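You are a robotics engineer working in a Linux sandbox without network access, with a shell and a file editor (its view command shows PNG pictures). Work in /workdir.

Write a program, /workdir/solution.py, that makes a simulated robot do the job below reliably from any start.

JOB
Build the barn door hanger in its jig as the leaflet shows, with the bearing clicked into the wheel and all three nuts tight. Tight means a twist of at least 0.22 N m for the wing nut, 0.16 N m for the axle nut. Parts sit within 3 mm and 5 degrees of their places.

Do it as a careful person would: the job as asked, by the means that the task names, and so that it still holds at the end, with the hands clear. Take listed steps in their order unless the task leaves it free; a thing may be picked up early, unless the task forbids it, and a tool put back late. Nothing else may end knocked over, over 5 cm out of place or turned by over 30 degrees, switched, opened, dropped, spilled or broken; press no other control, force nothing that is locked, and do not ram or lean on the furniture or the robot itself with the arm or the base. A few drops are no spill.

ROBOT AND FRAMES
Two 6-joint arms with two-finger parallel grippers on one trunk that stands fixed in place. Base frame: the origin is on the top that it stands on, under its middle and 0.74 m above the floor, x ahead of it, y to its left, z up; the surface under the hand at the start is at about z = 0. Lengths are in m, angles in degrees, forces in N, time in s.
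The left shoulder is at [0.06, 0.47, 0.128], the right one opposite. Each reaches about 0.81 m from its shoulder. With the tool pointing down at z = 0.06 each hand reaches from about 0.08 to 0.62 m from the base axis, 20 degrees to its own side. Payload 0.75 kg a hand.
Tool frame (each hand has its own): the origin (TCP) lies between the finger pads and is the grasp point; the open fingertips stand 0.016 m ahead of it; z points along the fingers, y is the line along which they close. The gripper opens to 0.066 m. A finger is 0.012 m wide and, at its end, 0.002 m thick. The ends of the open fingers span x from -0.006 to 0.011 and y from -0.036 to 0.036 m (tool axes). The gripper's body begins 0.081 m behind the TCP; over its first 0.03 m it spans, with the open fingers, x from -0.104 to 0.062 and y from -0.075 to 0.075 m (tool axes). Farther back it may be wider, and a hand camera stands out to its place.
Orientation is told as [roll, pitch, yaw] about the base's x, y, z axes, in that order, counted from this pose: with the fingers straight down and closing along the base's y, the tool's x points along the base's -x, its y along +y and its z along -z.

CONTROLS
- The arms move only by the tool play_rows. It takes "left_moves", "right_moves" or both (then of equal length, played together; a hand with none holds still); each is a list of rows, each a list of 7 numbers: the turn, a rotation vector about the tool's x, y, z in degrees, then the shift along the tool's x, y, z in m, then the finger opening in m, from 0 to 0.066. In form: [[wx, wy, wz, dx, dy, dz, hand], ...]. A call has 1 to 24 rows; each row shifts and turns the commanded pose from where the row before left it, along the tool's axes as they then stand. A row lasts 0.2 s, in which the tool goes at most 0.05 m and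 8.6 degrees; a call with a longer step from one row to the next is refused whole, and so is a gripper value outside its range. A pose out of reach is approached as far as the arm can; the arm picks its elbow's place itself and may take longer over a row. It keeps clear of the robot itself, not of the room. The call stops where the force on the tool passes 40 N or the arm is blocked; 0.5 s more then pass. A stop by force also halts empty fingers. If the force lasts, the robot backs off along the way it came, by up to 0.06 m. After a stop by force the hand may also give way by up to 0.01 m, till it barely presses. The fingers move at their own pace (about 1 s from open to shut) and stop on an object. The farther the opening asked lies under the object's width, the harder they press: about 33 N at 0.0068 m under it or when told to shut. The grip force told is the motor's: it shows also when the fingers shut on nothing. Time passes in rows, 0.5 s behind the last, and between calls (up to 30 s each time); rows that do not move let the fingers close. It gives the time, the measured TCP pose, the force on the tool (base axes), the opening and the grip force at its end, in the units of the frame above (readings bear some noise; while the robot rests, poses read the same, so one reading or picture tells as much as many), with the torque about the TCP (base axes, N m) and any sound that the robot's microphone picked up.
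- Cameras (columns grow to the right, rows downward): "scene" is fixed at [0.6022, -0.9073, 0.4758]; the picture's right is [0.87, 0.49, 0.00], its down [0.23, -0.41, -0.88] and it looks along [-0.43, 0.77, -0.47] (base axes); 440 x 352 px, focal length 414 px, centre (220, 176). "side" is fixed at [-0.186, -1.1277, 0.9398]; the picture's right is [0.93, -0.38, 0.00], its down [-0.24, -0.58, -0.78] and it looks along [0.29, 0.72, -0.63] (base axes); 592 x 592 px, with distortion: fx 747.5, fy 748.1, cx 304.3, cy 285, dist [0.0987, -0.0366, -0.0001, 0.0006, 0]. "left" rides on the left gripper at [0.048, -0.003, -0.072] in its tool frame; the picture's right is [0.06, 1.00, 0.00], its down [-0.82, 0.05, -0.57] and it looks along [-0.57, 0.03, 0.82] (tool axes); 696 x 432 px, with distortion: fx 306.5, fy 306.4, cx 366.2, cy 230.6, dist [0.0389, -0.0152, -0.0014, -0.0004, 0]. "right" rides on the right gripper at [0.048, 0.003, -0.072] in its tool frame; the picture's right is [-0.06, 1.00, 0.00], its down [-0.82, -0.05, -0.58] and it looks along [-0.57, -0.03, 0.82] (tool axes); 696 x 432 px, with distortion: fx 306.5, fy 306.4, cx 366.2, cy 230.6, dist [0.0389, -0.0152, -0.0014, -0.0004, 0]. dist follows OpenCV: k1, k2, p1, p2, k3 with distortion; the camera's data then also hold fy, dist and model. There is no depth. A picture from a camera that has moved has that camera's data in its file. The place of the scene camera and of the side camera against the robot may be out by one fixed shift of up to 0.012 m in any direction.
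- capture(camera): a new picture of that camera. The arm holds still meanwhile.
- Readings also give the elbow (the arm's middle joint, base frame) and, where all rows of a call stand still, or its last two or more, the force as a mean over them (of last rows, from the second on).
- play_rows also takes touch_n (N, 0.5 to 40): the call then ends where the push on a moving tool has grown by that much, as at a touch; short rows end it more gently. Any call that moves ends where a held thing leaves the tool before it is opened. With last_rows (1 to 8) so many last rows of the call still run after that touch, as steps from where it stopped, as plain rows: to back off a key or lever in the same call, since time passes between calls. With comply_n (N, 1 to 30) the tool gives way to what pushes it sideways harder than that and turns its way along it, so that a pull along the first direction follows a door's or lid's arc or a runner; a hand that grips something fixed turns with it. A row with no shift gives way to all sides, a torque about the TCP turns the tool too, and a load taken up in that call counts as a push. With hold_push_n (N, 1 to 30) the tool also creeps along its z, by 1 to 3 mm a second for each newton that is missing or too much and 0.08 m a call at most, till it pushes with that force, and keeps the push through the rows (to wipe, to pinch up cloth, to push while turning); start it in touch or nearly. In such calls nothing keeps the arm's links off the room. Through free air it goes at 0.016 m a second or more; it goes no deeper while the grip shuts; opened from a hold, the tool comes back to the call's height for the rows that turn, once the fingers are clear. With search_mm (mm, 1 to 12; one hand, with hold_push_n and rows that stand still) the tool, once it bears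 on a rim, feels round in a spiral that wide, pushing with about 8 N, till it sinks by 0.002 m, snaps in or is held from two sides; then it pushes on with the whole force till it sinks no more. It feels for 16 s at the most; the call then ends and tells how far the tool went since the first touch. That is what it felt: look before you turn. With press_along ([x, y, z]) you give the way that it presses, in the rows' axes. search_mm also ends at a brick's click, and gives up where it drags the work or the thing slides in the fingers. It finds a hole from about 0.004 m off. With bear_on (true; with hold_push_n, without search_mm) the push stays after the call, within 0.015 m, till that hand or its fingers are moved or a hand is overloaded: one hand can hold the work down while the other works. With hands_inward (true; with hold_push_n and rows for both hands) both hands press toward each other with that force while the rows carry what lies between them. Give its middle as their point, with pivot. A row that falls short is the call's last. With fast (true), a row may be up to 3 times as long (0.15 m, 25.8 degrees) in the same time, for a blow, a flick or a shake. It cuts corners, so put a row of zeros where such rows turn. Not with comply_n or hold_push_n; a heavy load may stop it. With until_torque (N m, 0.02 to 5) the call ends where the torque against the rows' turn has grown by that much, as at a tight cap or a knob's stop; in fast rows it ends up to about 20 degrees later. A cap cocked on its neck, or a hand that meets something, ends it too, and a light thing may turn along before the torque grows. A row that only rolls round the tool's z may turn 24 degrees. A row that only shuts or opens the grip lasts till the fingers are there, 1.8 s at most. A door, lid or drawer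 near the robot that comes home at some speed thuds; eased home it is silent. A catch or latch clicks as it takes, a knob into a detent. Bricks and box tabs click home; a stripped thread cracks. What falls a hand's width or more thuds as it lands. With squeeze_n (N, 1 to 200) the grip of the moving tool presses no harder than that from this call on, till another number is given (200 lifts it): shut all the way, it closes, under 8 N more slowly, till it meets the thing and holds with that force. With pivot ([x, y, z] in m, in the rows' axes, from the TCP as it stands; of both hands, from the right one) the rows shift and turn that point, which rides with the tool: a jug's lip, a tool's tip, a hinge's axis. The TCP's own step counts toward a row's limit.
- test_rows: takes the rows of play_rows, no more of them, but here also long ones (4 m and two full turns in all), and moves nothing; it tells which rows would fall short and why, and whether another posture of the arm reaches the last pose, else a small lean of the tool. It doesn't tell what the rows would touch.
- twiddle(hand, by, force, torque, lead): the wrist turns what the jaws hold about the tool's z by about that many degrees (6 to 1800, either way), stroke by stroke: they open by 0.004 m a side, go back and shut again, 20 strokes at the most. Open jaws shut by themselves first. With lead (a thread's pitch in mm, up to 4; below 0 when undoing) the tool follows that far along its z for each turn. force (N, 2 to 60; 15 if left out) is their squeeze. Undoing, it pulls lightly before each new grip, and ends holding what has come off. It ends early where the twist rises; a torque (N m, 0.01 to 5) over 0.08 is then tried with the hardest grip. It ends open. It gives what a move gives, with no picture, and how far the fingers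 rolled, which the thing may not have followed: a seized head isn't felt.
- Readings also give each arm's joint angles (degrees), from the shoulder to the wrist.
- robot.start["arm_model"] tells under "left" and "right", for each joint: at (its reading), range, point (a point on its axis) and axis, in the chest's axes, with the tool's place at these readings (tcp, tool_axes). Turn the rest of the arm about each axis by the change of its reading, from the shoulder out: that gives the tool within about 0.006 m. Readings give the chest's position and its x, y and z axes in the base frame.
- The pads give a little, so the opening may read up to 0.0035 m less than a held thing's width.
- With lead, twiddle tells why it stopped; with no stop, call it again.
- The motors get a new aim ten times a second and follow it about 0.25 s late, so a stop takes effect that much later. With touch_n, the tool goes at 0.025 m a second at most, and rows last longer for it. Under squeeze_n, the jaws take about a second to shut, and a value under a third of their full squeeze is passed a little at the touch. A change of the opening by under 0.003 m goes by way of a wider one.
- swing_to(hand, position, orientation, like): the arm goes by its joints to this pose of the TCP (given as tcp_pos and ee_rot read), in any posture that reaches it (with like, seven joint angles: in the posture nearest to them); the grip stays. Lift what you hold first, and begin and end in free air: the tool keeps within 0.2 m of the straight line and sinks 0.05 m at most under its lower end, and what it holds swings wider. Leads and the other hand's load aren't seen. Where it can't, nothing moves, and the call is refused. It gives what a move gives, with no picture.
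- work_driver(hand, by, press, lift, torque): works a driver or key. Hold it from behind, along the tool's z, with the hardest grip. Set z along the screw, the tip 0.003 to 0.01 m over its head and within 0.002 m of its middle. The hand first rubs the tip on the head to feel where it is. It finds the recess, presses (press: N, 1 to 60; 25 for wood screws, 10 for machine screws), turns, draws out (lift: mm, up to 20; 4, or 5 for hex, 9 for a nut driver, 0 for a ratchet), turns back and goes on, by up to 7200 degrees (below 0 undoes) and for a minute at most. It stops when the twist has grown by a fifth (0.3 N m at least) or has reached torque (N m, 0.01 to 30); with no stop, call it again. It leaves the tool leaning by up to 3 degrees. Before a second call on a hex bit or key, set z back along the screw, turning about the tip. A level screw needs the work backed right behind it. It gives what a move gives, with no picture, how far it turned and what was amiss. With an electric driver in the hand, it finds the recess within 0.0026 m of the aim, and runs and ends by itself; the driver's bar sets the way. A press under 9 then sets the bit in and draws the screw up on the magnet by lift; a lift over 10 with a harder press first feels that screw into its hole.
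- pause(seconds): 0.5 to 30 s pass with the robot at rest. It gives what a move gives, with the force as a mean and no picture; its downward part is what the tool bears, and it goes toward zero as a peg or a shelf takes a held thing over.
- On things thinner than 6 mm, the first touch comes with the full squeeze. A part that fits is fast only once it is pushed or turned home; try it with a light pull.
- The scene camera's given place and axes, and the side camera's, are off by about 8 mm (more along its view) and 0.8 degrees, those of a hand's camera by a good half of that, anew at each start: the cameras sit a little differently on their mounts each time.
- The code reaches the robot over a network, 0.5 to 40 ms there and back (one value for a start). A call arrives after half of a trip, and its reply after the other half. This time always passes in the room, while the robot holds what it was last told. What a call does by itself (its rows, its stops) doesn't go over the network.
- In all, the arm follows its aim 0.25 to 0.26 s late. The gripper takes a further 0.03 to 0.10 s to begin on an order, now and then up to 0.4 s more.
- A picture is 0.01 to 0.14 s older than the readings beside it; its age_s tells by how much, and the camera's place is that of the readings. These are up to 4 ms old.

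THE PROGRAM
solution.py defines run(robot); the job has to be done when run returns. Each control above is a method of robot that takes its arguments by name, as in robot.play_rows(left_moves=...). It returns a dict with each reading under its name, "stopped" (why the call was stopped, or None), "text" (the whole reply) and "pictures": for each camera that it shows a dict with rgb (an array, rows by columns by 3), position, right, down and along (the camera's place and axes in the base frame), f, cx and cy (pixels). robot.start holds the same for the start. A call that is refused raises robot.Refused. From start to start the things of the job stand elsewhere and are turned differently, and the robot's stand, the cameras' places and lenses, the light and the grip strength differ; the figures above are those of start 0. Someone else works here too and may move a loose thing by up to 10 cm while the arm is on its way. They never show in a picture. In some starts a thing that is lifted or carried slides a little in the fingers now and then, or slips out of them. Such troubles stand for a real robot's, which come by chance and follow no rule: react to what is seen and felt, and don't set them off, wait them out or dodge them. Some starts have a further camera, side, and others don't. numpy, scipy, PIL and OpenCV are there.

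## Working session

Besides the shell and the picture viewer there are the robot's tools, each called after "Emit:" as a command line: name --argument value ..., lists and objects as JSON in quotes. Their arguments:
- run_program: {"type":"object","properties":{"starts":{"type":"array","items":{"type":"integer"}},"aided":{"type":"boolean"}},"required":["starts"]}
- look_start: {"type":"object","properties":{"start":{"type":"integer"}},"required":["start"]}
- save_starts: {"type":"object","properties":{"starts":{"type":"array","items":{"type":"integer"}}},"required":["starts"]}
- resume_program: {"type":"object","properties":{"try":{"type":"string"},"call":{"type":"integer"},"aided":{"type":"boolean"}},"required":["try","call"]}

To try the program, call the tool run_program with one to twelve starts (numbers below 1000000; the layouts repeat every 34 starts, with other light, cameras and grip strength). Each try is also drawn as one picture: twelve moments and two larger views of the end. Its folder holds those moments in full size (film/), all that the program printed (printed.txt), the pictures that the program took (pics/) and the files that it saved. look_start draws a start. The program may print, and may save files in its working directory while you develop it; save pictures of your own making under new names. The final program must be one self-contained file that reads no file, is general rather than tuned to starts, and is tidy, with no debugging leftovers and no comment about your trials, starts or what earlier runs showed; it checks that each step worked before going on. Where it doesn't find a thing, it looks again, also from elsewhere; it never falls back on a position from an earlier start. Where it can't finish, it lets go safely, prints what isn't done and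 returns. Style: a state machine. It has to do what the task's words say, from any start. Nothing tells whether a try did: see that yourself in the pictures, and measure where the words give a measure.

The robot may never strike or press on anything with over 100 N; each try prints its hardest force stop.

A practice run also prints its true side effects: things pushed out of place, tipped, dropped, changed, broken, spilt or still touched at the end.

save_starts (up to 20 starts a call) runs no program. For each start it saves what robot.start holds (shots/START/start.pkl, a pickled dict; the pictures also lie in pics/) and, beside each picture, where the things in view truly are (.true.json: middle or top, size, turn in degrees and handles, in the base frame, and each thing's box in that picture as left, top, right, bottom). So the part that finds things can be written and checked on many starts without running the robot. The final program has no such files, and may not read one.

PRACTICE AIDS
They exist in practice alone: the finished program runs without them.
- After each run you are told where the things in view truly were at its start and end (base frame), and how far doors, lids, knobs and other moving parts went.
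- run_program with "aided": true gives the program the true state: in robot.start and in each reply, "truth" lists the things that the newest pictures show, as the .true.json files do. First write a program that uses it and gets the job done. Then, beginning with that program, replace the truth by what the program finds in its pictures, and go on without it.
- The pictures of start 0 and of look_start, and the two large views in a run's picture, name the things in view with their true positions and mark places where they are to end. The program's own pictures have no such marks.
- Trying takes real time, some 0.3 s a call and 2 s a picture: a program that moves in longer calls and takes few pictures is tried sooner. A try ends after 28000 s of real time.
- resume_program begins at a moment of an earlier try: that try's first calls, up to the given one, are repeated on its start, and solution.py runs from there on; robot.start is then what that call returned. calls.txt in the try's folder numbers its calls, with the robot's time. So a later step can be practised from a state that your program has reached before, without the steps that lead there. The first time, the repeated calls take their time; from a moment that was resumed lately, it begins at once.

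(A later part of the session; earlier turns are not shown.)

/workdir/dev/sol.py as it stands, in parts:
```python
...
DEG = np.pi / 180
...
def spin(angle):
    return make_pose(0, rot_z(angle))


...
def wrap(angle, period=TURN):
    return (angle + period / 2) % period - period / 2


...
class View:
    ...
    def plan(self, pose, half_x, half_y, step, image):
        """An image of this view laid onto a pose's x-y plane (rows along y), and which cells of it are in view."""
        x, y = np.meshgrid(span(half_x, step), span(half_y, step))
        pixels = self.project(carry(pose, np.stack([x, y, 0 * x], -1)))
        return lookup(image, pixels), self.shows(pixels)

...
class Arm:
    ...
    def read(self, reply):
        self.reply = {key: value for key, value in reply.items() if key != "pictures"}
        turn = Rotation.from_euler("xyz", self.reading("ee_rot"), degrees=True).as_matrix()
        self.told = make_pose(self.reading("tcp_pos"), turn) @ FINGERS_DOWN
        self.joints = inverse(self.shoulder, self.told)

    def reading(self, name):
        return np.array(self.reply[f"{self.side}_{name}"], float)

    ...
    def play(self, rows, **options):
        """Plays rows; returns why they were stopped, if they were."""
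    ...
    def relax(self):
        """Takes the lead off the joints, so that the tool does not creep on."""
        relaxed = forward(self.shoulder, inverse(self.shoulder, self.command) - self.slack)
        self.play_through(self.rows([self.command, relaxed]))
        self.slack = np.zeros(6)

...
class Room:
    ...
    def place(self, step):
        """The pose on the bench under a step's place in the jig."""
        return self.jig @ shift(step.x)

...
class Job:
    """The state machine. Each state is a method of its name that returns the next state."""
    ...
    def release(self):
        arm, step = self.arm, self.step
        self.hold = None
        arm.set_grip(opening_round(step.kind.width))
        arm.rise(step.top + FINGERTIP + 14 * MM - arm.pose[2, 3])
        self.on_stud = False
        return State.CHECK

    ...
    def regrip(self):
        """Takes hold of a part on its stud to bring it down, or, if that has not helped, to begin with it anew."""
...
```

Emit:
run_program --starts '[329,330,331,332,333,334,335,336,337,338,339,340]'

```text
start 329: the program ran to its end; ended at 723 s after 569 calls; force stops 0; side effects: none; picture: runs/051_start329/film.png
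truly, at the start (base frame, m): door stile middle [0.389, 0.03, 0.01], turned -10.0 degrees; spacer middle [0.255, -0.284, 0.005], turned 26.0 degrees; roller wheel middle [0.298, -0.186, 0.008], turned -94.0 degrees; washer middle [0.189, -0.427, 0.015], turned -91.0 degrees; wing nut middle [0.412, 0.176, 0.01], turned -48.0 degrees; wing nut middle [0.253, 0.205, 0.01], turned 129.0 degrees; ball bearing middle [0.28, -0.438, 0.005], turned -120.0 degrees; axle nut middle [0.19, -0.332, 0.007], turned -157.0 degrees; leaflet middle [0.499, -0.429, 0.133], turned -90.0 degrees; hanger strap middle [0.195, -0.099, 0.039], turned -90.0 degrees
truly, at the end (base frame, m): door stile middle [0.196, -0.015, 0.026], turned -91.0 degrees; spacer middle [0.195, -0.206, 0.022], turned 25.0 degrees; roller wheel middle [0.194, -0.206, 0.035], turned -76.0 degrees; washer middle [0.195, -0.206, 0.047], turned -27.0 degrees; wing nut middle [0.195, -0.075, 0.046], turned 44.0 degrees; wing nut middle [0.195, 0.005, 0.046], turned -176.0 degrees; ball bearing middle [0.194, -0.206, 0.041], turned -56.0 degrees; axle nut middle [0.194, -0.206, 0.056], turned 1.0 degrees; leaflet middle [0.499, -0.429, 0.133], turned -90.0 degrees
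door stile: done
outer wing nut: done
inner wing nut: done
spacer: done
roller wheel: done
ball bearing: done
washer: done
axle nut: done
the hanger is built

start 330: the program ran to its end; ended at 736 s after 549 calls; force stops 0; side effects: none; picture: runs/051_start330/film.png
truly, at the start (base frame, m): door stile middle [0.149, 0.264, 0.01], turned 92.0 degrees; spacer middle [0.367, -0.457, 0.005], turned 65.0 degrees; roller wheel middle [0.05, -0.33, 0.008], turned 2.0 degrees; washer middle [0.187, -0.425, 0.015], turned -93.0 degrees; wing nut middle [0.305, -0.102, 0.01], turned -165.0 degrees; wing nut middle [0.241, 0.289, 0.01], turned -30.0 degrees; ball bearing middle [0.314, -0.153, 0.005], turned -27.0 degrees; axle nut middle [0.282, -0.484, 0.007], turned 99.0 degrees; hanger strap middle [0.195, -0.099, 0.039], turned -90.0 degrees; leaflet middle [0.53, -0.465, 0.133], turned -101.0 degrees
truly, at the end (base frame, m): door stile middle [0.195, -0.014, 0.026], turned -90.0 degrees; spacer middle [0.194, -0.205, 0.022], turned 25.0 degrees; roller wheel middle [0.195, -0.206, 0.035], turned -26.0 degrees; washer middle [0.194, -0.206, 0.047], turned -32.0 degrees; wing nut middle [0.195, -0.075, 0.046], turned -34.0 degrees; wing nut middle [0.195, 0.005, 0.046], turned 4.0 degrees; ball bearing middle [0.195, -0.206, 0.041], turned -10.0 degrees; axle nut middle [0.195, -0.206, 0.056], turned -48.0 degrees; leaflet middle [0.53, -0.465, 0.133], turned -101.0 degrees
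door stile: done
outer wing nut: done
inner wing nut: done
spacer: done
roller wheel: done
ball bearing: done
washer: done
axle nut: done
the hanger is built

start 331: the program ran to its end; ended at 716 s after 574 calls; force stops 0; side effects: none; picture: runs/051_start331/film.png
truly, at the start (base frame, m): door stile middle [0.322, 0.086, 0.01], turned -85.0 degrees; spacer middle [0.312, -0.061, 0.005], turned 161.0 degrees; roller wheel middle [0.418, 0.033, 0.008], turned 8.0 degrees; washer middle [0.195, -0.425, 0.015], turned -90.0 degrees; wing nut middle [0.293, 0.319, 0.01], turned 29.0 degrees; wing nut middle [0.165, 0.189, 0.01], turned 22.0 degrees; ball bearing middle [0.296, -0.254, 0.005], turned -106.0 degrees; axle nut middle [0.285, -0.351, 0.007], turned 15.0 degrees; hanger strap middle [0.195, -0.099, 0.039], turned -90.0 degrees; leaflet middle [0.541, -0.448, 0.133], turned -102.0 degrees
truly, at the end (base frame, m): door stile middle [0.196, -0.015, 0.026], turned -90.0 degrees; spacer middle [0.194, -0.207, 0.022], turned 165.0 degrees; roller wheel middle [0.194, -0.206, 0.035], turned 12.0 degrees; washer middle [0.194, -0.207, 0.047], turned -26.0 degrees; wing nut middle [0.195, 0.005, 0.046], turned 2.0 degrees; wing nut middle [0.195, -0.075, 0.046], turned -136.0 degrees; ball bearing middle [0.194, -0.206, 0.041], turned -87.0 degrees; axle nut middle [0.195, -0.206, 0.056], turned -161.0 degrees; leaflet middle [0.541, -0.448, 0.133], turned -102.0 degrees
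door stile: done
outer wing nut: done
inner wing nut: done
spacer: done
roller wheel: done
ball bearing: done
washer: done
axle nut: done
the hanger is built

start 332: the program ran to its end; ended at 786 s after 615 calls; force stops 0; side effects: none; picture: runs/051_start332/film.png
truly, at the start (base frame, m): door stile middle [0.129, -0.188, 0.01], turned 119.0 degrees; spacer middle [-0.092, 0.363, 0.005], turned -141.0 degrees; roller wheel middle [0.066, 0.189, 0.008], turned 145.0 degrees; washer middle [-0.085, 0.233, 0.015], turned 135.0 degrees; wing nut middle [0.407, -0.309, 0.01], turned -7.0 degrees; wing nut middle [0.372, -0.106, 0.01], turned 50.0 degrees; ball bearing middle [0.27, 0.14, 0.005], turned -118.0 degrees; axle nut middle [-0.139, 0.168, 0.007], turned 157.0 degrees; hanger strap middle [0.146, 0.003, 0.039], turned 135.0 degrees
truly, at the end (base frame, m): door stile middle [0.205, -0.057, 0.026], turned 135.0 degrees; spacer middle [0.07, 0.08, 0.022], turned -22.0 degrees; roller wheel middle [0.07, 0.079, 0.035], turned -135.0 degrees; washer middle [0.07, 0.079, 0.047], turned -86.0 degrees; wing nut middle [0.163, -0.014, 0.046], turned 113.0 degrees; wing nut middle [0.219, -0.07, 0.046], turned 143.0 degrees; ball bearing middle [0.07, 0.079, 0.041], turned -66.0 degrees; axle nut middle [0.07, 0.079, 0.056], turned -2.0 degrees
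door stile: done
outer wing nut: done
inner wing nut: done
spacer: done
roller wheel: done
ball bearing: done
washer: done
axle nut: done
the hanger is built

start 333: the program ran to its end; ended at 703 s after 590 calls; force stops 0; side effects: none; picture: runs/051_start333/film.png
truly, at the start (base frame, m): door stile middle [0.372, 0.021, 0.01], turned -139.0 degrees; spacer middle [0.249, -0.398, 0.005], turned -47.0 degrees; roller wheel middle [0.303, -0.148, 0.008], turned -138.0 degrees; washer middle [0.195, -0.425, 0.015], turned -90.0 degrees; wing nut middle [0.342, 0.279, 0.01], turned -55.0 degrees; wing nut middle [0.227, 0.201, 0.01], turned -87.0 degrees; ball bearing middle [0.102, -0.077, 0.005], turned -134.0 degrees; axle nut middle [0.364, -0.253, 0.007], turned -84.0 degrees; hanger strap middle [0.195, -0.099, 0.039], turned -90.0 degrees
truly, at the end (base frame, m): door stile middle [0.196, -0.015, 0.026], turned -91.0 degrees; roller wheel middle [0.194, -0.206, 0.035], turned -119.0 degrees; wing nut middle [0.195, 0.005, 0.046], turned 5.0 degrees; wing nut middle [0.195, -0.075, 0.046], turned 52.0 degrees; ball bearing middle [0.194, -0.206, 0.041], turned -134.0 degrees; axle nut middle [0.194, -0.206, 0.056], turned 102.0 degrees; leaflet middle [0.535, -0.461, 0.133], turned -98.0 degrees
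door stile: done
outer wing nut: done
inner wing nut: done
spacer: done
roller wheel: done
ball bearing: done
washer: done
axle nut: done
the hanger is built

start 334: the program ran to its end; ended at 815 s after 662 calls; force stops 0; side effects: none; picture: runs/051_start334/film.png
truly, at the start (base frame, m): door stile middle [0.296, 0.059, 0.01], turned -66.0 degrees; spacer middle [0.079, -0.225, 0.005], turned 34.0 degrees; roller wheel middle [0.24, -0.269, 0.008], turned -24.0 degrees; washer middle [0.138, -0.376, 0.015], turned -95.0 degrees; wing nut middle [0.273, 0.328, 0.01], turned 35.0 degrees; wing nut middle [0.251, 0.236, 0.01], turned 167.0 degrees; ball bearing middle [0.283, -0.103, 0.005], turned -15.0 degrees; axle nut middle [0.302, -0.362, 0.007], turned 114.0 degrees; hanger strap middle [0.145, -0.049, 0.039], turned -90.0 degrees; leaflet middle [0.487, -0.405, 0.133], turned -103.0 degrees
truly, at the end (base frame, m): door stile middle [0.145, 0.035, 0.026], turned -90.0 degrees; spacer middle [0.144, -0.156, 0.022], turned 19.0 degrees; roller wheel middle [0.145, -0.156, 0.035], turned 22.0 degrees; washer middle [0.145, -0.156, 0.047], turned -50.0 degrees; wing nut middle [0.145, -0.025, 0.046], turned -5.0 degrees; wing nut middle [0.145, 0.055, 0.046], turned 172.0 degrees; ball bearing middle [0.145, -0.156, 0.041], turned -1.0 degrees; axle nut middle [0.145, -0.156, 0.056], turned -53.0 degrees; leaflet middle [0.487, -0.405, 0.133], turned -103.0 degrees
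door stile: done
outer wing nut: done
inner wing nut: done
spacer: done
roller wheel: done
ball bearing: done
washer: done
axle nut: done
the hanger is built

start 335: the program ran to its end; ended at 781 s after 607 calls; force stops 0; side effects: none; picture: runs/051_start335/film.png
truly, at the start (base frame, m): door stile middle [0.103, -0.239, 0.01], turned 17.0 degrees; spacer middle [0.214, 0.111, 0.005], turned -134.0 degrees; roller wheel middle [0.142, 0.2, 0.008], turned 7.0 degrees; washer middle [-0.085, 0.233, 0.015], turned 135.0 degrees; wing nut middle [0.304, -0.047, 0.01], turned 115.0 degrees; wing nut middle [0.34, -0.131, 0.01], turned -7.0 degrees; ball bearing middle [-0.006, 0.297, 0.005], turned -154.0 degrees; axle nut middle [-0.233, 0.147, 0.007], turned 106.0 degrees; hanger strap middle [0.146, 0.003, 0.039], turned 135.0 degrees
truly, at the end (base frame, m): door stile middle [0.205, -0.058, 0.026], turned 135.0 degrees; spacer middle [0.07, 0.079, 0.022], turned 179.0 degrees; roller wheel middle [0.07, 0.079, 0.035], turned 73.0 degrees; washer middle [0.07, 0.079, 0.047], turned -98.0 degrees; wing nut middle [0.162, -0.014, 0.046], turned -24.0 degrees; wing nut middle [0.219, -0.071, 0.046], turned 152.0 degrees; ball bearing middle [0.07, 0.079, 0.041], turned -157.0 degrees; axle nut middle [0.07, 0.079, 0.056], turned 163.0 degrees
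door stile: done
outer wing nut: done
inner wing nut: done
spacer: done
roller wheel: done
ball bearing: done
washer: done
axle nut: done
the hanger is built

start 336: the program ran to its end; ended at 724 s after 570 calls; force stops 0; side effects: none; picture: runs/051_start336/film.png
truly, at the start (base frame, m): door stile middle [0.379, 0.196, 0.01], turned 151.0 degrees; spacer middle [0.144, -0.195, 0.005], turned -116.0 degrees; roller wheel middle [0.392, -0.038, 0.008], turned 163.0 degrees; washer middle [0.244, -0.376, 0.015], turned -90.0 degrees; wing nut middle [0.118, 0.212, 0.01], turned 145.0 degrees; wing nut middle [0.216, 0.243, 0.01], turned 96.0 degrees; ball bearing middle [0.415, -0.36, 0.005], turned -15.0 degrees; axle nut middle [0.099, -0.091, 0.007], turned 68.0 degrees; hanger strap middle [0.245, -0.049, 0.039], turned -90.0 degrees; leaflet middle [0.594, -0.417, 0.133], turned -98.0 degrees
truly, at the end (base frame, m): door stile middle [0.245, 0.036, 0.026], turned -90.0 degrees; spacer middle [0.245, -0.156, 0.022], turned -100.0 degrees; roller wheel middle [0.244, -0.156, 0.035], turned 178.0 degrees; washer middle [0.244, -0.156, 0.047], turned -31.0 degrees; wing nut middle [0.245, -0.025, 0.046], turned -173.0 degrees; wing nut middle [0.245, 0.055, 0.046], turned -171.0 degrees; ball bearing middle [0.244, -0.156, 0.041], turned 11.0 degrees; axle nut middle [0.244, -0.156, 0.056], turned -173.0 degrees; leaflet middle [0.594, -0.417, 0.133], turned -98.0 degrees
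door stile: done
outer wing nut: done
inner wing nut: done
spacer: done
roller wheel: done
ball bearing: done
washer: done
axle nut: done
the hanger is built

start 337: the program ran to its end; ended at 750 s after 609 calls; force stops 0; side effects: none; picture: runs/051_start337/film.png
truly, at the start (base frame, m): door stile middle [0.355, 0.123, 0.01], turned 21.0 degrees; spacer middle [0.29, -0.23, 0.005], turned 128.0 degrees; roller wheel middle [0.293, -0.137, 0.008], turned 125.0 degrees; washer middle [0.195, -0.425, 0.015], turned -90.0 degrees; wing nut middle [0.195, 0.227, 0.01], turned -89.0 degrees; wing nut middle [0.175, 0.086, 0.01], turned -77.0 degrees; ball bearing middle [0.125, -0.274, 0.005], turned -172.0 degrees; axle nut middle [0.283, -0.518, 0.007], turned 35.0 degrees; hanger strap middle [0.195, -0.099, 0.039], turned -90.0 degrees; leaflet middle [0.514, -0.418, 0.133], turned -94.0 degrees
truly, at the end (base frame, m): door stile middle [0.196, -0.016, 0.026], turned -90.0 degrees; spacer middle [0.194, -0.207, 0.022], turned 162.0 degrees; roller wheel middle [0.195, -0.206, 0.035], turned 160.0 degrees; washer middle [0.195, -0.207, 0.047], turned -27.0 degrees; wing nut middle [0.195, -0.075, 0.046], turned -19.0 degrees; wing nut middle [0.195, 0.005, 0.046], turned 3.0 degrees; ball bearing middle [0.195, -0.206, 0.041], turned 173.0 degrees; axle nut middle [0.195, -0.206, 0.056], turned -103.0 degrees; leaflet middle [0.514, -0.418, 0.133], turned -94.0 degrees
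door stile: done
outer wing nut: done
inner wing nut: done
spacer: done
roller wheel: done
ball bearing: done
washer: done
axle nut: done
the hanger is built

start 338: the program ran to its end; ended at 711 s after 565 calls; force stops 0; side effects: none; picture: runs/051_start338/film.png
truly, at the start (base frame, m): door stile middle [0.456, -0.009, 0.01], turned 159.0 degrees; spacer middle [0.144, -0.087, 0.005], turned 50.0 degrees; roller wheel middle [0.171, -0.266, 0.008], turned -58.0 degrees; washer middle [0.245, -0.375, 0.015], turned -90.0 degrees; wing nut middle [0.36, 0.096, 0.01], turned 80.0 degrees; wing nut middle [0.353, 0.171, 0.01], turned -15.0 degrees; ball bearing middle [0.39, -0.178, 0.005], turned 74.0 degrees; axle nut middle [0.203, -0.474, 0.007], turned 105.0 degrees; hanger strap middle [0.245, -0.049, 0.039], turned -90.0 degrees; leaflet middle [0.591, -0.402, 0.133], turned -100.0 degrees
truly, at the end (base frame, m): door stile middle [0.245, 0.035, 0.026], turned -91.0 degrees; spacer middle [0.245, -0.156, 0.022], turned 31.0 degrees; roller wheel middle [0.244, -0.156, 0.035], turned -59.0 degrees; washer middle [0.245, -0.156, 0.047], turned -31.0 degrees; wing nut middle [0.245, -0.026, 0.046], turned -172.0 degrees; wing nut middle [0.245, 0.054, 0.046], turned 10.0 degrees; ball bearing middle [0.244, -0.156, 0.041], turned 90.0 degrees; axle nut middle [0.244, -0.157, 0.056], turned -44.0 degrees; leaflet middle [0.591, -0.402, 0.133], turned -100.0 degrees
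door stile: done
outer wing nut: done
inner wing nut: done
spacer: done
roller wheel: done
ball bearing: done
washer: done
axle nut: done
the hanger is built

start 339: the program ran to its end; ended at 699 s after 574 calls; force stops 0; side effects: none; picture: runs/051_start339/film.png
truly, at the start (base frame, m): door stile middle [0.332, 0.213, 0.01], turned -16.0 degrees; spacer middle [0.332, -0.216, 0.005], turned -157.0 degrees; roller wheel middle [0.212, -0.455, 0.008], turned -173.0 degrees; washer middle [0.249, -0.377, 0.015], turned -86.0 degrees; wing nut middle [0.141, 0.2, 0.01], turned 56.0 degrees; wing nut middle [0.209, 0.343, 0.01], turned -79.0 degrees; ball bearing middle [0.471, -0.12, 0.005], turned 28.0 degrees; axle nut middle [0.251, -0.281, 0.007], turned -105.0 degrees; hanger strap middle [0.245, -0.049, 0.039], turned -90.0 degrees; leaflet middle [0.588, -0.388, 0.133], turned -100.0 degrees
truly, at the end (base frame, m): door stile middle [0.246, 0.035, 0.026], turned -92.0 degrees; spacer middle [0.244, -0.156, 0.022], turned -141.0 degrees; roller wheel middle [0.244, -0.156, 0.035], turned -109.0 degrees; washer middle [0.244, -0.156, 0.047], turned -8.0 degrees; wing nut middle [0.245, -0.026, 0.046], turned -172.0 degrees; wing nut middle [0.245, 0.054, 0.046], turned 12.0 degrees; ball bearing middle [0.244, -0.156, 0.041], turned 58.0 degrees; axle nut middle [0.244, -0.157, 0.056], turned 44.0 degrees; leaflet middle [0.588, -0.388, 0.133], turned -100.0 degrees
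door stile: done
outer wing nut: done
inner wing nut: done
spacer: done
roller wheel: done
ball bearing: done
washer: done
axle nut: done
the hanger is built

start 340: the program ran to its end; ended at 701 s after 575 calls; force stops 0; side effects: none; picture: runs/051_start340/film.png
truly, at the start (base frame, m): door stile middle [0.427, 0.069, 0.01], turned 115.0 degrees; spacer middle [0.222, -0.354, 0.005], turned -58.0 degrees; roller wheel middle [0.051, -0.293, 0.008], turned -180.0 degrees; washer middle [0.195, -0.425, 0.015], turned -90.0 degrees; wing nut middle [0.184, 0.324, 0.01], turned 31.0 degrees; wing nut middle [0.139, 0.135, 0.01], turned -94.0 degrees; ball bearing middle [0.291, -0.438, 0.005], turned -31.0 degrees; axle nut middle [0.115, -0.185, 0.007], turned -89.0 degrees; hanger strap middle [0.195, -0.099, 0.039], turned -90.0 degrees; leaflet middle [0.52, -0.419, 0.133], turned -96.0 degrees
truly, at the end (base frame, m): door stile middle [0.196, -0.014, 0.026], turned -91.0 degrees; spacer middle [0.194, -0.205, 0.022], turned -26.0 degrees; roller wheel middle [0.195, -0.206, 0.035], turned 152.0 degrees; washer middle [0.194, -0.206, 0.047], turned -28.0 degrees; wing nut middle [0.195, -0.075, 0.046], turned 52.0 degrees; wing nut middle [0.195, 0.005, 0.046], turned 3.0 degrees; ball bearing middle [0.195, -0.206, 0.041], turned 14.0 degrees; axle nut middle [0.194, -0.206, 0.056], turned 93.0 degrees; leaflet middle [0.52, -0.419, 0.133], turned -96.0 degrees
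door stile: done
outer wing nut: done
inner wing nut: done
spacer: done
roller wheel: done
ball bearing: done
washer: done
axle nut: done
the hanger is built
```

```bash
cd /workdir && ls runs/051_start329 && head -5 runs/051_start329/calls.txt | cut -c1-400 && for s in $(seq 329 340); do f=runs/051_start$s/calls.txt; echo "$s lines $(wc -l < $f) snap $(grep -ci 'snap' $f) thud $(grep -ci thud $f) crack $(grep -ci crack $f) left $(grep -ci 'left the\|leaves' $f) torque $(grep -ci 'torque' $f)"; done
```

```text
calls.txt
film
film.png
pics
printed.txt
solution.py
1 5.7 s play_rows
2 7.0 s play_rows
3 11.3 s play_rows
4 15.6 s play_rows
5 16.4 s play_rows
329 lines 569 snap 0 thud 0 crack 0 left 0 torque 0
330 lines 549 snap 0 thud 0 crack 0 left 0 torque 0
331 lines 574 snap 0 thud 0 crack 0 left 0 torque 0
332 lines 615 snap 0 thud 0 crack 0 left 0 torque 0
333 lines 590 snap 0 thud 0 crack 0 left 0 torque 0
334 lines 662 snap 0 thud 0 crack 0 left 0 torque 0
335 lines 607 snap 0 thud 0 crack 0 left 0 torque 0
336 lines 570 snap 0 thud 0 crack 0 left 0 torque 0
337 lines 609 snap 0 thud 0 crack 0 left 0 torque 0
338 lines 565 snap 0 thud 0 crack 0 left 0 torque 0
339 lines 574 snap 0 thud 0 crack 0 left 0 torque 0
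340 lines 575 snap 0 thud 0 crack 0 left 0 torque 0
```

View /workdir/runs/051_start333/film.png

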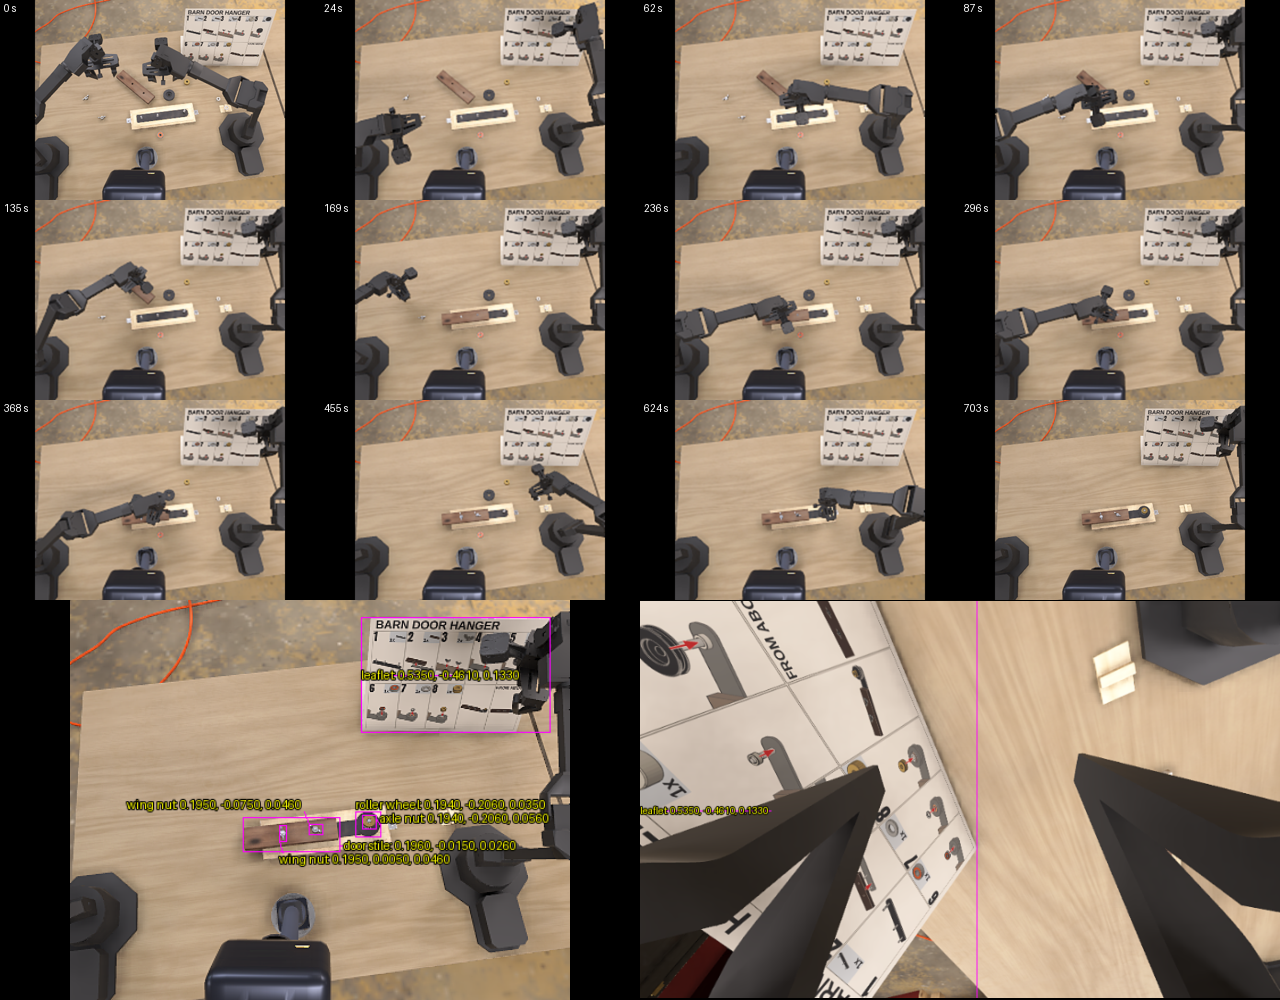

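```bash
cd /workdir && cp solution.py /workdir/dev/final_clean.py && md5sum solution.py runs/051_start329/solution.py && ls -t dev | head -20 && ls -d runs/04[78]* && cat dev/build.py && for d in runs/047* runs/048*; do echo == $d; diff <(sed -n '/^def run(robot)/,$p' $d/solution.py) /dev/null | tail -70 | cut -c3-; cat $d/printed.txt | tail -40; done
```

```text
f7c52b41375dbcc2053358e8988f5d89  solution.py
f7c52b41375dbcc2053358e8988f5d89  runs/051_start329/solution.py
final_clean.py
sol.py
m.png
t40.py
e9.py
t39.py
t38.py
t37.py
x2.py
resume.txt
t36.py
t35.py
e8.py
t34.py
t33.py
e7.py
e6.py
t32.py
t28.py
t31.py
runs/047_start282
runs/048_start282
"""build.py [extra files...] : joins src/*.py (+ extras from dev/) into solution.py ; also writes dev/sol.py (src only)"""
import glob,sys
S='\n\n\n'.join(open(f).read().strip('\n') for f in sorted(glob.glob('/workdir/src/*.py')))+'\n'
open('/workdir/dev/sol.py','w').write(S)
if sys.argv[1:]!=['lib']:
    open('/workdir/solution.py','w').write(S+''.join('\n\n'+open('/workdir/dev/'+f).read() for f in sys.argv[1:]))
== runs/047_start282
def look(self):
    flush();v=_look(self);j=JOB[0];CUR[:]=[v,[],N[0]]
    TAKEN.append(dict(n=N[0],side=self.side,state=STATE[0],step=len(j.done),pose=v.pose,tool=self.pose,told=self.told,joints=v.joints,errors=self.errors,mount=self.mount,opening=self.opening,jig=j.room.jig,hold=j.hold,part=j.part and j.part.pose,truth=dict(TRUTH),bench=self.bench))
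    return v
Arm.look=look
_fit=fit
def fit(view,outline,pose,*a,**k):
    f=_fit(view,outline,pose,*a,**k);w=sys._getframe(1).f_code.co_name
    if w=='fit_jig' and a[-1]!=(5,3,2,2) or w=='fit_mount': return f
    if view is CUR[0]:
        CUR[1].append(f)
    if view is CUR[0] or w=='fit_jig': note('fit',w,'sup %.2f n %d'%(f.support,f.shown.sum()),st(inv(pose)@f.pose))
    return f
def true_jig():
    J=true_pose('hanger strap');J[2,3]=0;return J
def hook(name):
    m=getattr(Job,name)
    def w(self,*a):
        if sys._getframe(1).f_code.co_name=='run':
            STATE[0]=name;vs=self.views;self.views=vs if name in('calibrate',) else []
            for v in vs: v.blurred=(None,None)
            os.makedirs('ck',exist_ok=True);f=f'ck/{N[0]}.pkl'
            if not os.path.exists(f): pickle.dump((self,TRUTH,name),open(f,'wb'))
            self.views=vs
            note('STATE',name.upper(),self.step.name if len(self.done)<8 else '', 'cpu %.0f'%time.process_time())
        try: r=m(self,*a)
        except Exception as e: note('EXC',repr(e));raise
        if name in('choose','aim','pick_toppled') and self.plan and len(self.done)<8: note('plan',self.plan.arm.side,'cost %.2f'%self.plan.cost,self.plan.arm.polar(self.plan.pose)/[DEG,MM,MM,DEG,DEG,DEG],'stroke %.0f'%(self.plan.stroke/DEG))
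        if name=='calibrate' and self.calibration:
            note('cal',np.array([np.sqrt(np.mean((sc@to_step(inv(a.true_pose(j,a.errors)@seen)@self.calibration.jig))**2)) for a,j,seen,sc in self.calibration.sightings]),*[a.errors/np.r_[[DEG]*8,MM] for a in self.arms])
            if 'hanger strap' in TRUTH: note('gauge',st(inv(true_jig())@self.room.jig))
        if name=='take_stock' or name=='search': note('parts',*[f'{p.kind.name}{np.round(mm(p.pose))}' for p in self.room.parts])
        if name in('grasp','aim') and self.hold is not None: note('hold',mm(self.hold),'under %.1f'%(self.underside()*1e3),'yaw %.1f'%(yaw_of(self.hold)/DEG))
        if name=='insert': note('under %.1f'%(self.underside()*1e3),'off',mm(self.arm.pose@self.hold)-mm(self.place))
        if name=='check' and self.part: note('height %.1f'%mm(self.part.pose)[2])
        if name in('check','grasp') and self.part: tell(self.part.kind.name)
        return r
    setattr(Job,name,w)
for s_ in State:
    if s_ is not State.DONE: hook(s_.name.lower())
def step_no(i): return STEPS[i]
Step.__reduce__=lambda k:(step_no,(STEPS.index(k),))
def main(robot):
    try:
        if robot.start['clock']>0:
            r,n=open('/workdir/dev/resume.txt').read().split()[:2];job,T,name=pickle.load(open(f'/workdir/runs/{r}/ck/{n}.pkl','rb'));TRUTH.update(T);N[0]=int(n);job.robot=robot
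            for a in job.arms: a.robot=robot
            JOB[0]=job;globals().get('experiment',lambda j,s:j.run(s))(job,State[name.upper()])
        else:
            JOB[0]=Job(robot);JOB[0].run()
    finally: flush();pickle.dump(TAKEN,open('looks.pkl','wb'))


def experiment(job,state):
    step=job.step;job.check();job.done.pop();job.lower=lambda:None;arm=job.arm
    def truth():
        arm.robot.capture(camera=arm.side)
        t=min(TRUTH[step.kind.name],key=lambda t:norm(np.array(t['centre'][:2])-job.place[:2,3]));return t['yaw'],t['foot_top_z'][0]
    print('left at',truth())
    pu=job.plan_upright
    def mid():
        pu();job.plan.pose=job.plan.pose@spin(120*DEG if step.kind is AXLE_NUT else 70*DEG)
    job.plan_upright=mid
    job.regrip();arm.relax();print('gripped',truth());j0=arm.joints[5]
    def go(d,n,k=1):
        for i in range(n):
            arm.play([[0,0,d/k,0,0,0,0]]*k+[[0,0,0,0,0,0,0]]*3)
            print('%.0f:%.2f:%s'%((arm.joints[5]-j0)/DEG,arm.reading('wrist_torque')[2],truth()[0]),end='  ')
        print()
    go(-2,14);go(-5,8,2);go(5,8,2);go(2,28)
axle nut: done
left at (-171.0, 0.049)
gripped (-171.0, 0.049)
-1:-0.23:-170.0  -3:-0.19:-170.0  -6:-0.08:-171.0  -7:-0.10:-171.0  -9:-0.20:-170.0  -11:-0.30:-170.0  -13:-0.37:-170.0  -15:-0.38:-169.0  -17:-0.37:-167.0  -19:-0.45:-165.0  -21:-0.38:-163.0  -23:-0.41:-161.0  -25:-0.34:-159.0  -27:-0.34:-157.0  
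-32:-0.28:-152.0  -37:-0.21:-147.0  -42:-0.15:-142.0  -48:-0.08:-137.0  -53:-0.13:-131.0  -58:-0.11:-127.0  -63:-0.14:-122.0  -67:-0.18:-117.0  
-63:0.12:-121.0  -58:0.15:-126.0  -53:0.11:-131.0  -48:0.01:-136.0  -43:0.14:-141.0  -38:0.18:-146.0  -33:0.24:-151.0  -29:0.26:-155.0  
-26:0.32:-157.0  -24:0.29:-159.0  -23:0.44:-160.0  -21:0.35:-162.0  -19:0.48:-164.0  -17:0.39:-166.0  -15:0.50:-168.0  -13:0.50:-169.0  -11:0.49:-171.0  -9:0.56:-171.0  -7:0.72:-171.0  -5:0.64:-171.0  -3:0.59:-171.0  -1:0.60:-171.0  1:0.60:-171.0  3:0.58:-171.0  5:0.31:-171.0  7:0.61:-171.0  9:0.46:-171.0  12:0.34:-171.0  14:0.38:-171.0  15:0.38:-171.0  17:0.43:-171.0  19:0.51:-171.0  21:0.62:-171.0  23:0.48:-171.0  24:0.82:-171.0  26:1.05:-171.0  
== runs/048_start282
def look(self):
    flush();v=_look(self);j=JOB[0];CUR[:]=[v,[],N[0]]
    TAKEN.append(dict(n=N[0],side=self.side,state=STATE[0],step=len(j.done),pose=v.pose,tool=self.pose,told=self.told,joints=v.joints,errors=self.errors,mount=self.mount,opening=self.opening,jig=j.room.jig,hold=j.hold,part=j.part and j.part.pose,truth=dict(TRUTH),bench=self.bench))
    return v
Arm.look=look
_fit=fit
def fit(view,outline,pose,*a,**k):
    f=_fit(view,outline,pose,*a,**k);w=sys._getframe(1).f_code.co_name
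    if w=='fit_jig' and a[-1]!=(5,3,2,2) or w=='fit_mount': return f
    if view is CUR[0]:
        CUR[1].append(f)
    if view is CUR[0] or w=='fit_jig': note('fit',w,'sup %.2f n %d'%(f.support,f.shown.sum()),st(inv(pose)@f.pose))
    return f
def true_jig():
    J=true_pose('hanger strap');J[2,3]=0;return J
def hook(name):
    m=getattr(Job,name)
    def w(self,*a):
        if sys._getframe(1).f_code.co_name=='run':
            STATE[0]=name;vs=self.views;self.views=vs if name in('calibrate',) else []
            for v in vs: v.blurred=(None,None)
            os.makedirs('ck',exist_ok=True);f=f'ck/{N[0]}.pkl'
            if not os.path.exists(f): pickle.dump((self,TRUTH,name),open(f,'wb'))
            self.views=vs
            note('STATE',name.upper(),self.step.name if len(self.done)<8 else '', 'cpu %.0f'%time.process_time())
        try: r=m(self,*a)
        except Exception as e: note('EXC',repr(e));raise
        if name in('choose','aim','pick_toppled') and self.plan and len(self.done)<8: note('plan',self.plan.arm.side,'cost %.2f'%self.plan.cost,self.plan.arm.polar(self.plan.pose)/[DEG,MM,MM,DEG,DEG,DEG],'stroke %.0f'%(self.plan.stroke/DEG))
        if name=='calibrate' and self.calibration:
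            note('cal',np.array([np.sqrt(np.mean((sc@to_step(inv(a.true_pose(j,a.errors)@seen)@self.calibration.jig))**2)) for a,j,seen,sc in self.calibration.sightings]),*[a.errors/np.r_[[DEG]*8,MM] for a in self.arms])
            if 'hanger strap' in TRUTH: note('gauge',st(inv(true_jig())@self.room.jig))
        if name=='take_stock' or name=='search': note('parts',*[f'{p.kind.name}{np.round(mm(p.pose))}' for p in self.room.parts])
        if name in('grasp','aim') and self.hold is not None: note('hold',mm(self.hold),'under %.1f'%(self.underside()*1e3),'yaw %.1f'%(yaw_of(self.hold)/DEG))
        if name=='insert': note('under %.1f'%(self.underside()*1e3),'off',mm(self.arm.pose@self.hold)-mm(self.place))
        if name=='check' and self.part: note('height %.1f'%mm(self.part.pose)[2])
        if name in('check','grasp') and self.part: tell(self.part.kind.name)
        return r
    setattr(Job,name,w)
for s_ in State:
    if s_ is not State.DONE: hook(s_.name.lower())
def step_no(i): return STEPS[i]
Step.__reduce__=lambda k:(step_no,(STEPS.index(k),))
def main(robot):
    try:
        if robot.start['clock']>0:
            r,n=open('/workdir/dev/resume.txt').read().split()[:2];job,T,name=pickle.load(open(f'/workdir/runs/{r}/ck/{n}.pkl','rb'));TRUTH.update(T);N[0]=int(n);job.robot=robot
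            for a in job.arms: a.robot=robot
            JOB[0]=job;globals().get('experiment',lambda j,s:j.run(s))(job,State[name.upper()])
        else:
            JOB[0]=Job(robot);JOB[0].run()
    finally: flush();pickle.dump(TAKEN,open('looks.pkl','wb'))


def experiment(job,state):
    step=job.step;job.check();job.done.pop();job.lower=lambda:None;arm=job.arm
    def truth():
        arm.robot.capture(camera=arm.side)
        t=min(TRUTH[step.kind.name],key=lambda t:norm(np.array(t['centre'][:2])-job.place[:2,3]));return t['yaw'],t['foot_top_z'][0]
    print('left at',truth())
    pu=job.plan_upright
    def mid():
        pu();job.plan.pose=job.plan.pose@spin(120*DEG if step.kind is AXLE_NUT else 100*DEG)
    job.plan_upright=mid
    job.regrip();arm.relax();print('gripped',truth());j0=arm.joints[5]
    def go(d,n,k=1):
        for i in range(n):
            arm.play([[0,0,d/k,0,0,0,0]]*k+[[0,0,0,0,0,0,0]]*3)
            print('%.0f:%.2f:%s'%((arm.joints[5]-j0)/DEG,arm.reading('wrist_torque')[2],truth()[0]),end='  ')
        print()
    go(-3,10);go(-6,10,2);go(6,10,2);go(3,14)
inner wing nut: done
left at (-1.0, 0.036)
gripped (-1.0, 0.036)
-2:-0.24:-1.0  -5:-0.24:-1.0  -8:-0.20:-1.0  -12:-0.11:-1.0  -15:-0.13:-1.0  -18:-0.06:-1.0  -21:-0.13:-1.0  -23:-0.25:0.0  -26:-0.31:0.0  -29:-0.32:0.0  
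-35:-0.32:1.0  -41:-0.54:2.0  -47:-0.44:8.0  -53:-0.30:14.0  -59:-0.28:20.0  -65:-0.22:27.0  -71:-0.19:33.0  -78:-0.18:40.0  -84:-0.19:46.0  -89:-0.16:52.0  
-84:0.11:51.0  -78:0.09:52.0  -72:0.13:47.0  -66:0.12:41.0  -60:0.18:35.0  -54:0.17:30.0  -48:0.21:26.0  -42:0.29:21.0  -37:0.32:17.0  -31:0.38:14.0  
-28:0.35:14.0  -25:0.35:13.0  -22:0.32:13.0  -18:0.31:13.0  -15:0.26:13.0  -13:0.17:13.0  -9:0.26:13.0  -6:0.13:12.0  -3:0.16:12.0  -0:0.19:12.0  3:0.17:12.0  6:0.17:12.0  8:0.34:12.0  11:0.44:10.0  
```

```bash
cd /workdir && grep -n "TRUTH" dev/h.py dev/g.py | head -8 | cut -c1-260 && cat > dev/x3.py <<'EOF'
_check = Job.check
def check(job):
    n = len(job.done); state = _check(job); step, arm = job.step, job.arm
    if len(job.done) == n or not step.lead: return state
    def yaw():
        T = arm.robot.capture(camera=arm.side)['truth']
        T = [t for t in T if t['name'] == step.kind.name]
        return min(T, key=lambda t: norm(np.array(t['centre'][:2]) - job.place[:2, 3]))['yaw']
    pu = job.plan_upright
    def mid():
        pu(); job.plan.pose = job.plan.pose @ spin(120 * DEG)
    job.plan_upright, job.lower = mid, lambda: None
    try:
        y0 = yaw(); job.regrip(); arm = job.arm; arm.relax(); L = []
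        for i in range(45):
            moved = L[-1][0] if L else 0
            d, k = (-3, 1) if moved < 12 else (-12, 3)
            arm.play([[0, 0, d / k, 0, 0, 0, 0]] * k + [[0] * 7] * 3)
            L.append((wrap(yaw() - y0, 360), -arm.reading('wrist_torque')[2]))
            if L[-1][0] > 85: break
        L = np.array(L); a = L[(L[:, 0] >= 2) & (L[:, 0] <= 11), 1]; b = L[L[:, 0] > 45, 1]
        print('  undoing: first 11 deg %.2f (n %d), free %.2f (n %d), net %.2f' % (a.mean(), len(a), b.mean(), len(b), a.mean() - b.mean()))
        np.savetxt(step.name.replace(' ', '_') + '.txt', L)
    except Exception as e:
        print('  measure failed', repr(e))
    del job.plan_upright, job.lower
    job.release(); job.visits.clear()
    return state
Job.check = check
EOF
python3 - <<'EOF'
import glob,json
f=sorted(glob.glob('/workdir/shots/*/pics/*.true.json'))[0]
print(open(f).read()[:500])
EOF
```

```text
dev/h.py:4:N=[0];TRUTH={};PICS=[];MOVES=[]
dev/h.py:16:        TRUTH.update(T)
dev/h.py:46:    t=TRUTH[name][i];return shift(*t['centre'][:2],t['foot_top_z'][0])@spin(t['yaw']*DEG)
dev/h.py:49:        for t in TRUTH.get(n,[]): note('TRUE',n,t['centre'],t['foot_top_z'],'yaw',t['yaw'],'tilt',t['tilt'])
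dev/h.py:51:    os.makedirs('ck',exist_ok=True);pickle.dump((job,TRUTH),open(f'ck/{N[0]}.pkl','wb'));note('CHECKPOINT',tag)
dev/h.py:53:    job,T=pickle.load(open(f'/workdir/runs/{run}/ck/{n}.pkl','rb'));TRUTH.update(T);N[0]=n;job.robot=robot
dev/g.py:10:    TAKEN.append(dict(n=N[0],side=self.side,state=STATE[0],step=len(j.done),pose=v.pose,tool=self.pose,told=self.told,joints=v.joints,errors=self.errors,mount=self.mount,opening=self.opening,jig=j.room.jig,hold=j.hold,part=j.part and j.part.pose,tr
dev/g.py:30:            if not os.path.exists(f): pickle.dump((self,TRUTH,name),open(f,'wb'))
{"time_s": 0.0, "things": [{"name": "door stile", "centre": [0.427, 0.069, 0.01], "size": [0.23, 0.054, 0.019], "yaw": 115.0, "tilt": 0, "foot_top_z": [0.0, 0.019], "box": [293, 167, 500, 282]}, {"name": "spacer", "centre": [0.222, -0.354, 0.005], "size": [0.019, 0.018, 0.01], "yaw": -58.0, "tilt": 0, "foot_top_z": [0.0, 0.01]}, {"name": "roller wheel", "centre": [0.051, -0.293, 0.008], "size": [0.06, 0.06, 0.016], "yaw": -180.0, "tilt": 0, "foot_top_z": [0.0, 0.016]}, {"name": "washer", "centre
```

```bash
cd /workdir && sed -n 8,18p dev/h.py | cut -c1-220 && python3 dev/build.py x3.py && tail -3 solution.py
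```

```text
class Spy:
    def __init__(s,r):
        s.r=r;s.start=r.start;s.Refused=r.Refused;s.see(r.start)
    def __getstate__(s): return {}
    def __setstate__(s,d): pass
    def see(s,R):
        T={}
        for t in R.get('truth') or []: T.setdefault(t['name'],[]).append(t)
        TRUTH.update(T)
    def __getattr__(s,name):
        if name.startswith('_'): raise AttributeError(name)
    job.release(); job.visits.clear()
    return state
Job.check = check
```

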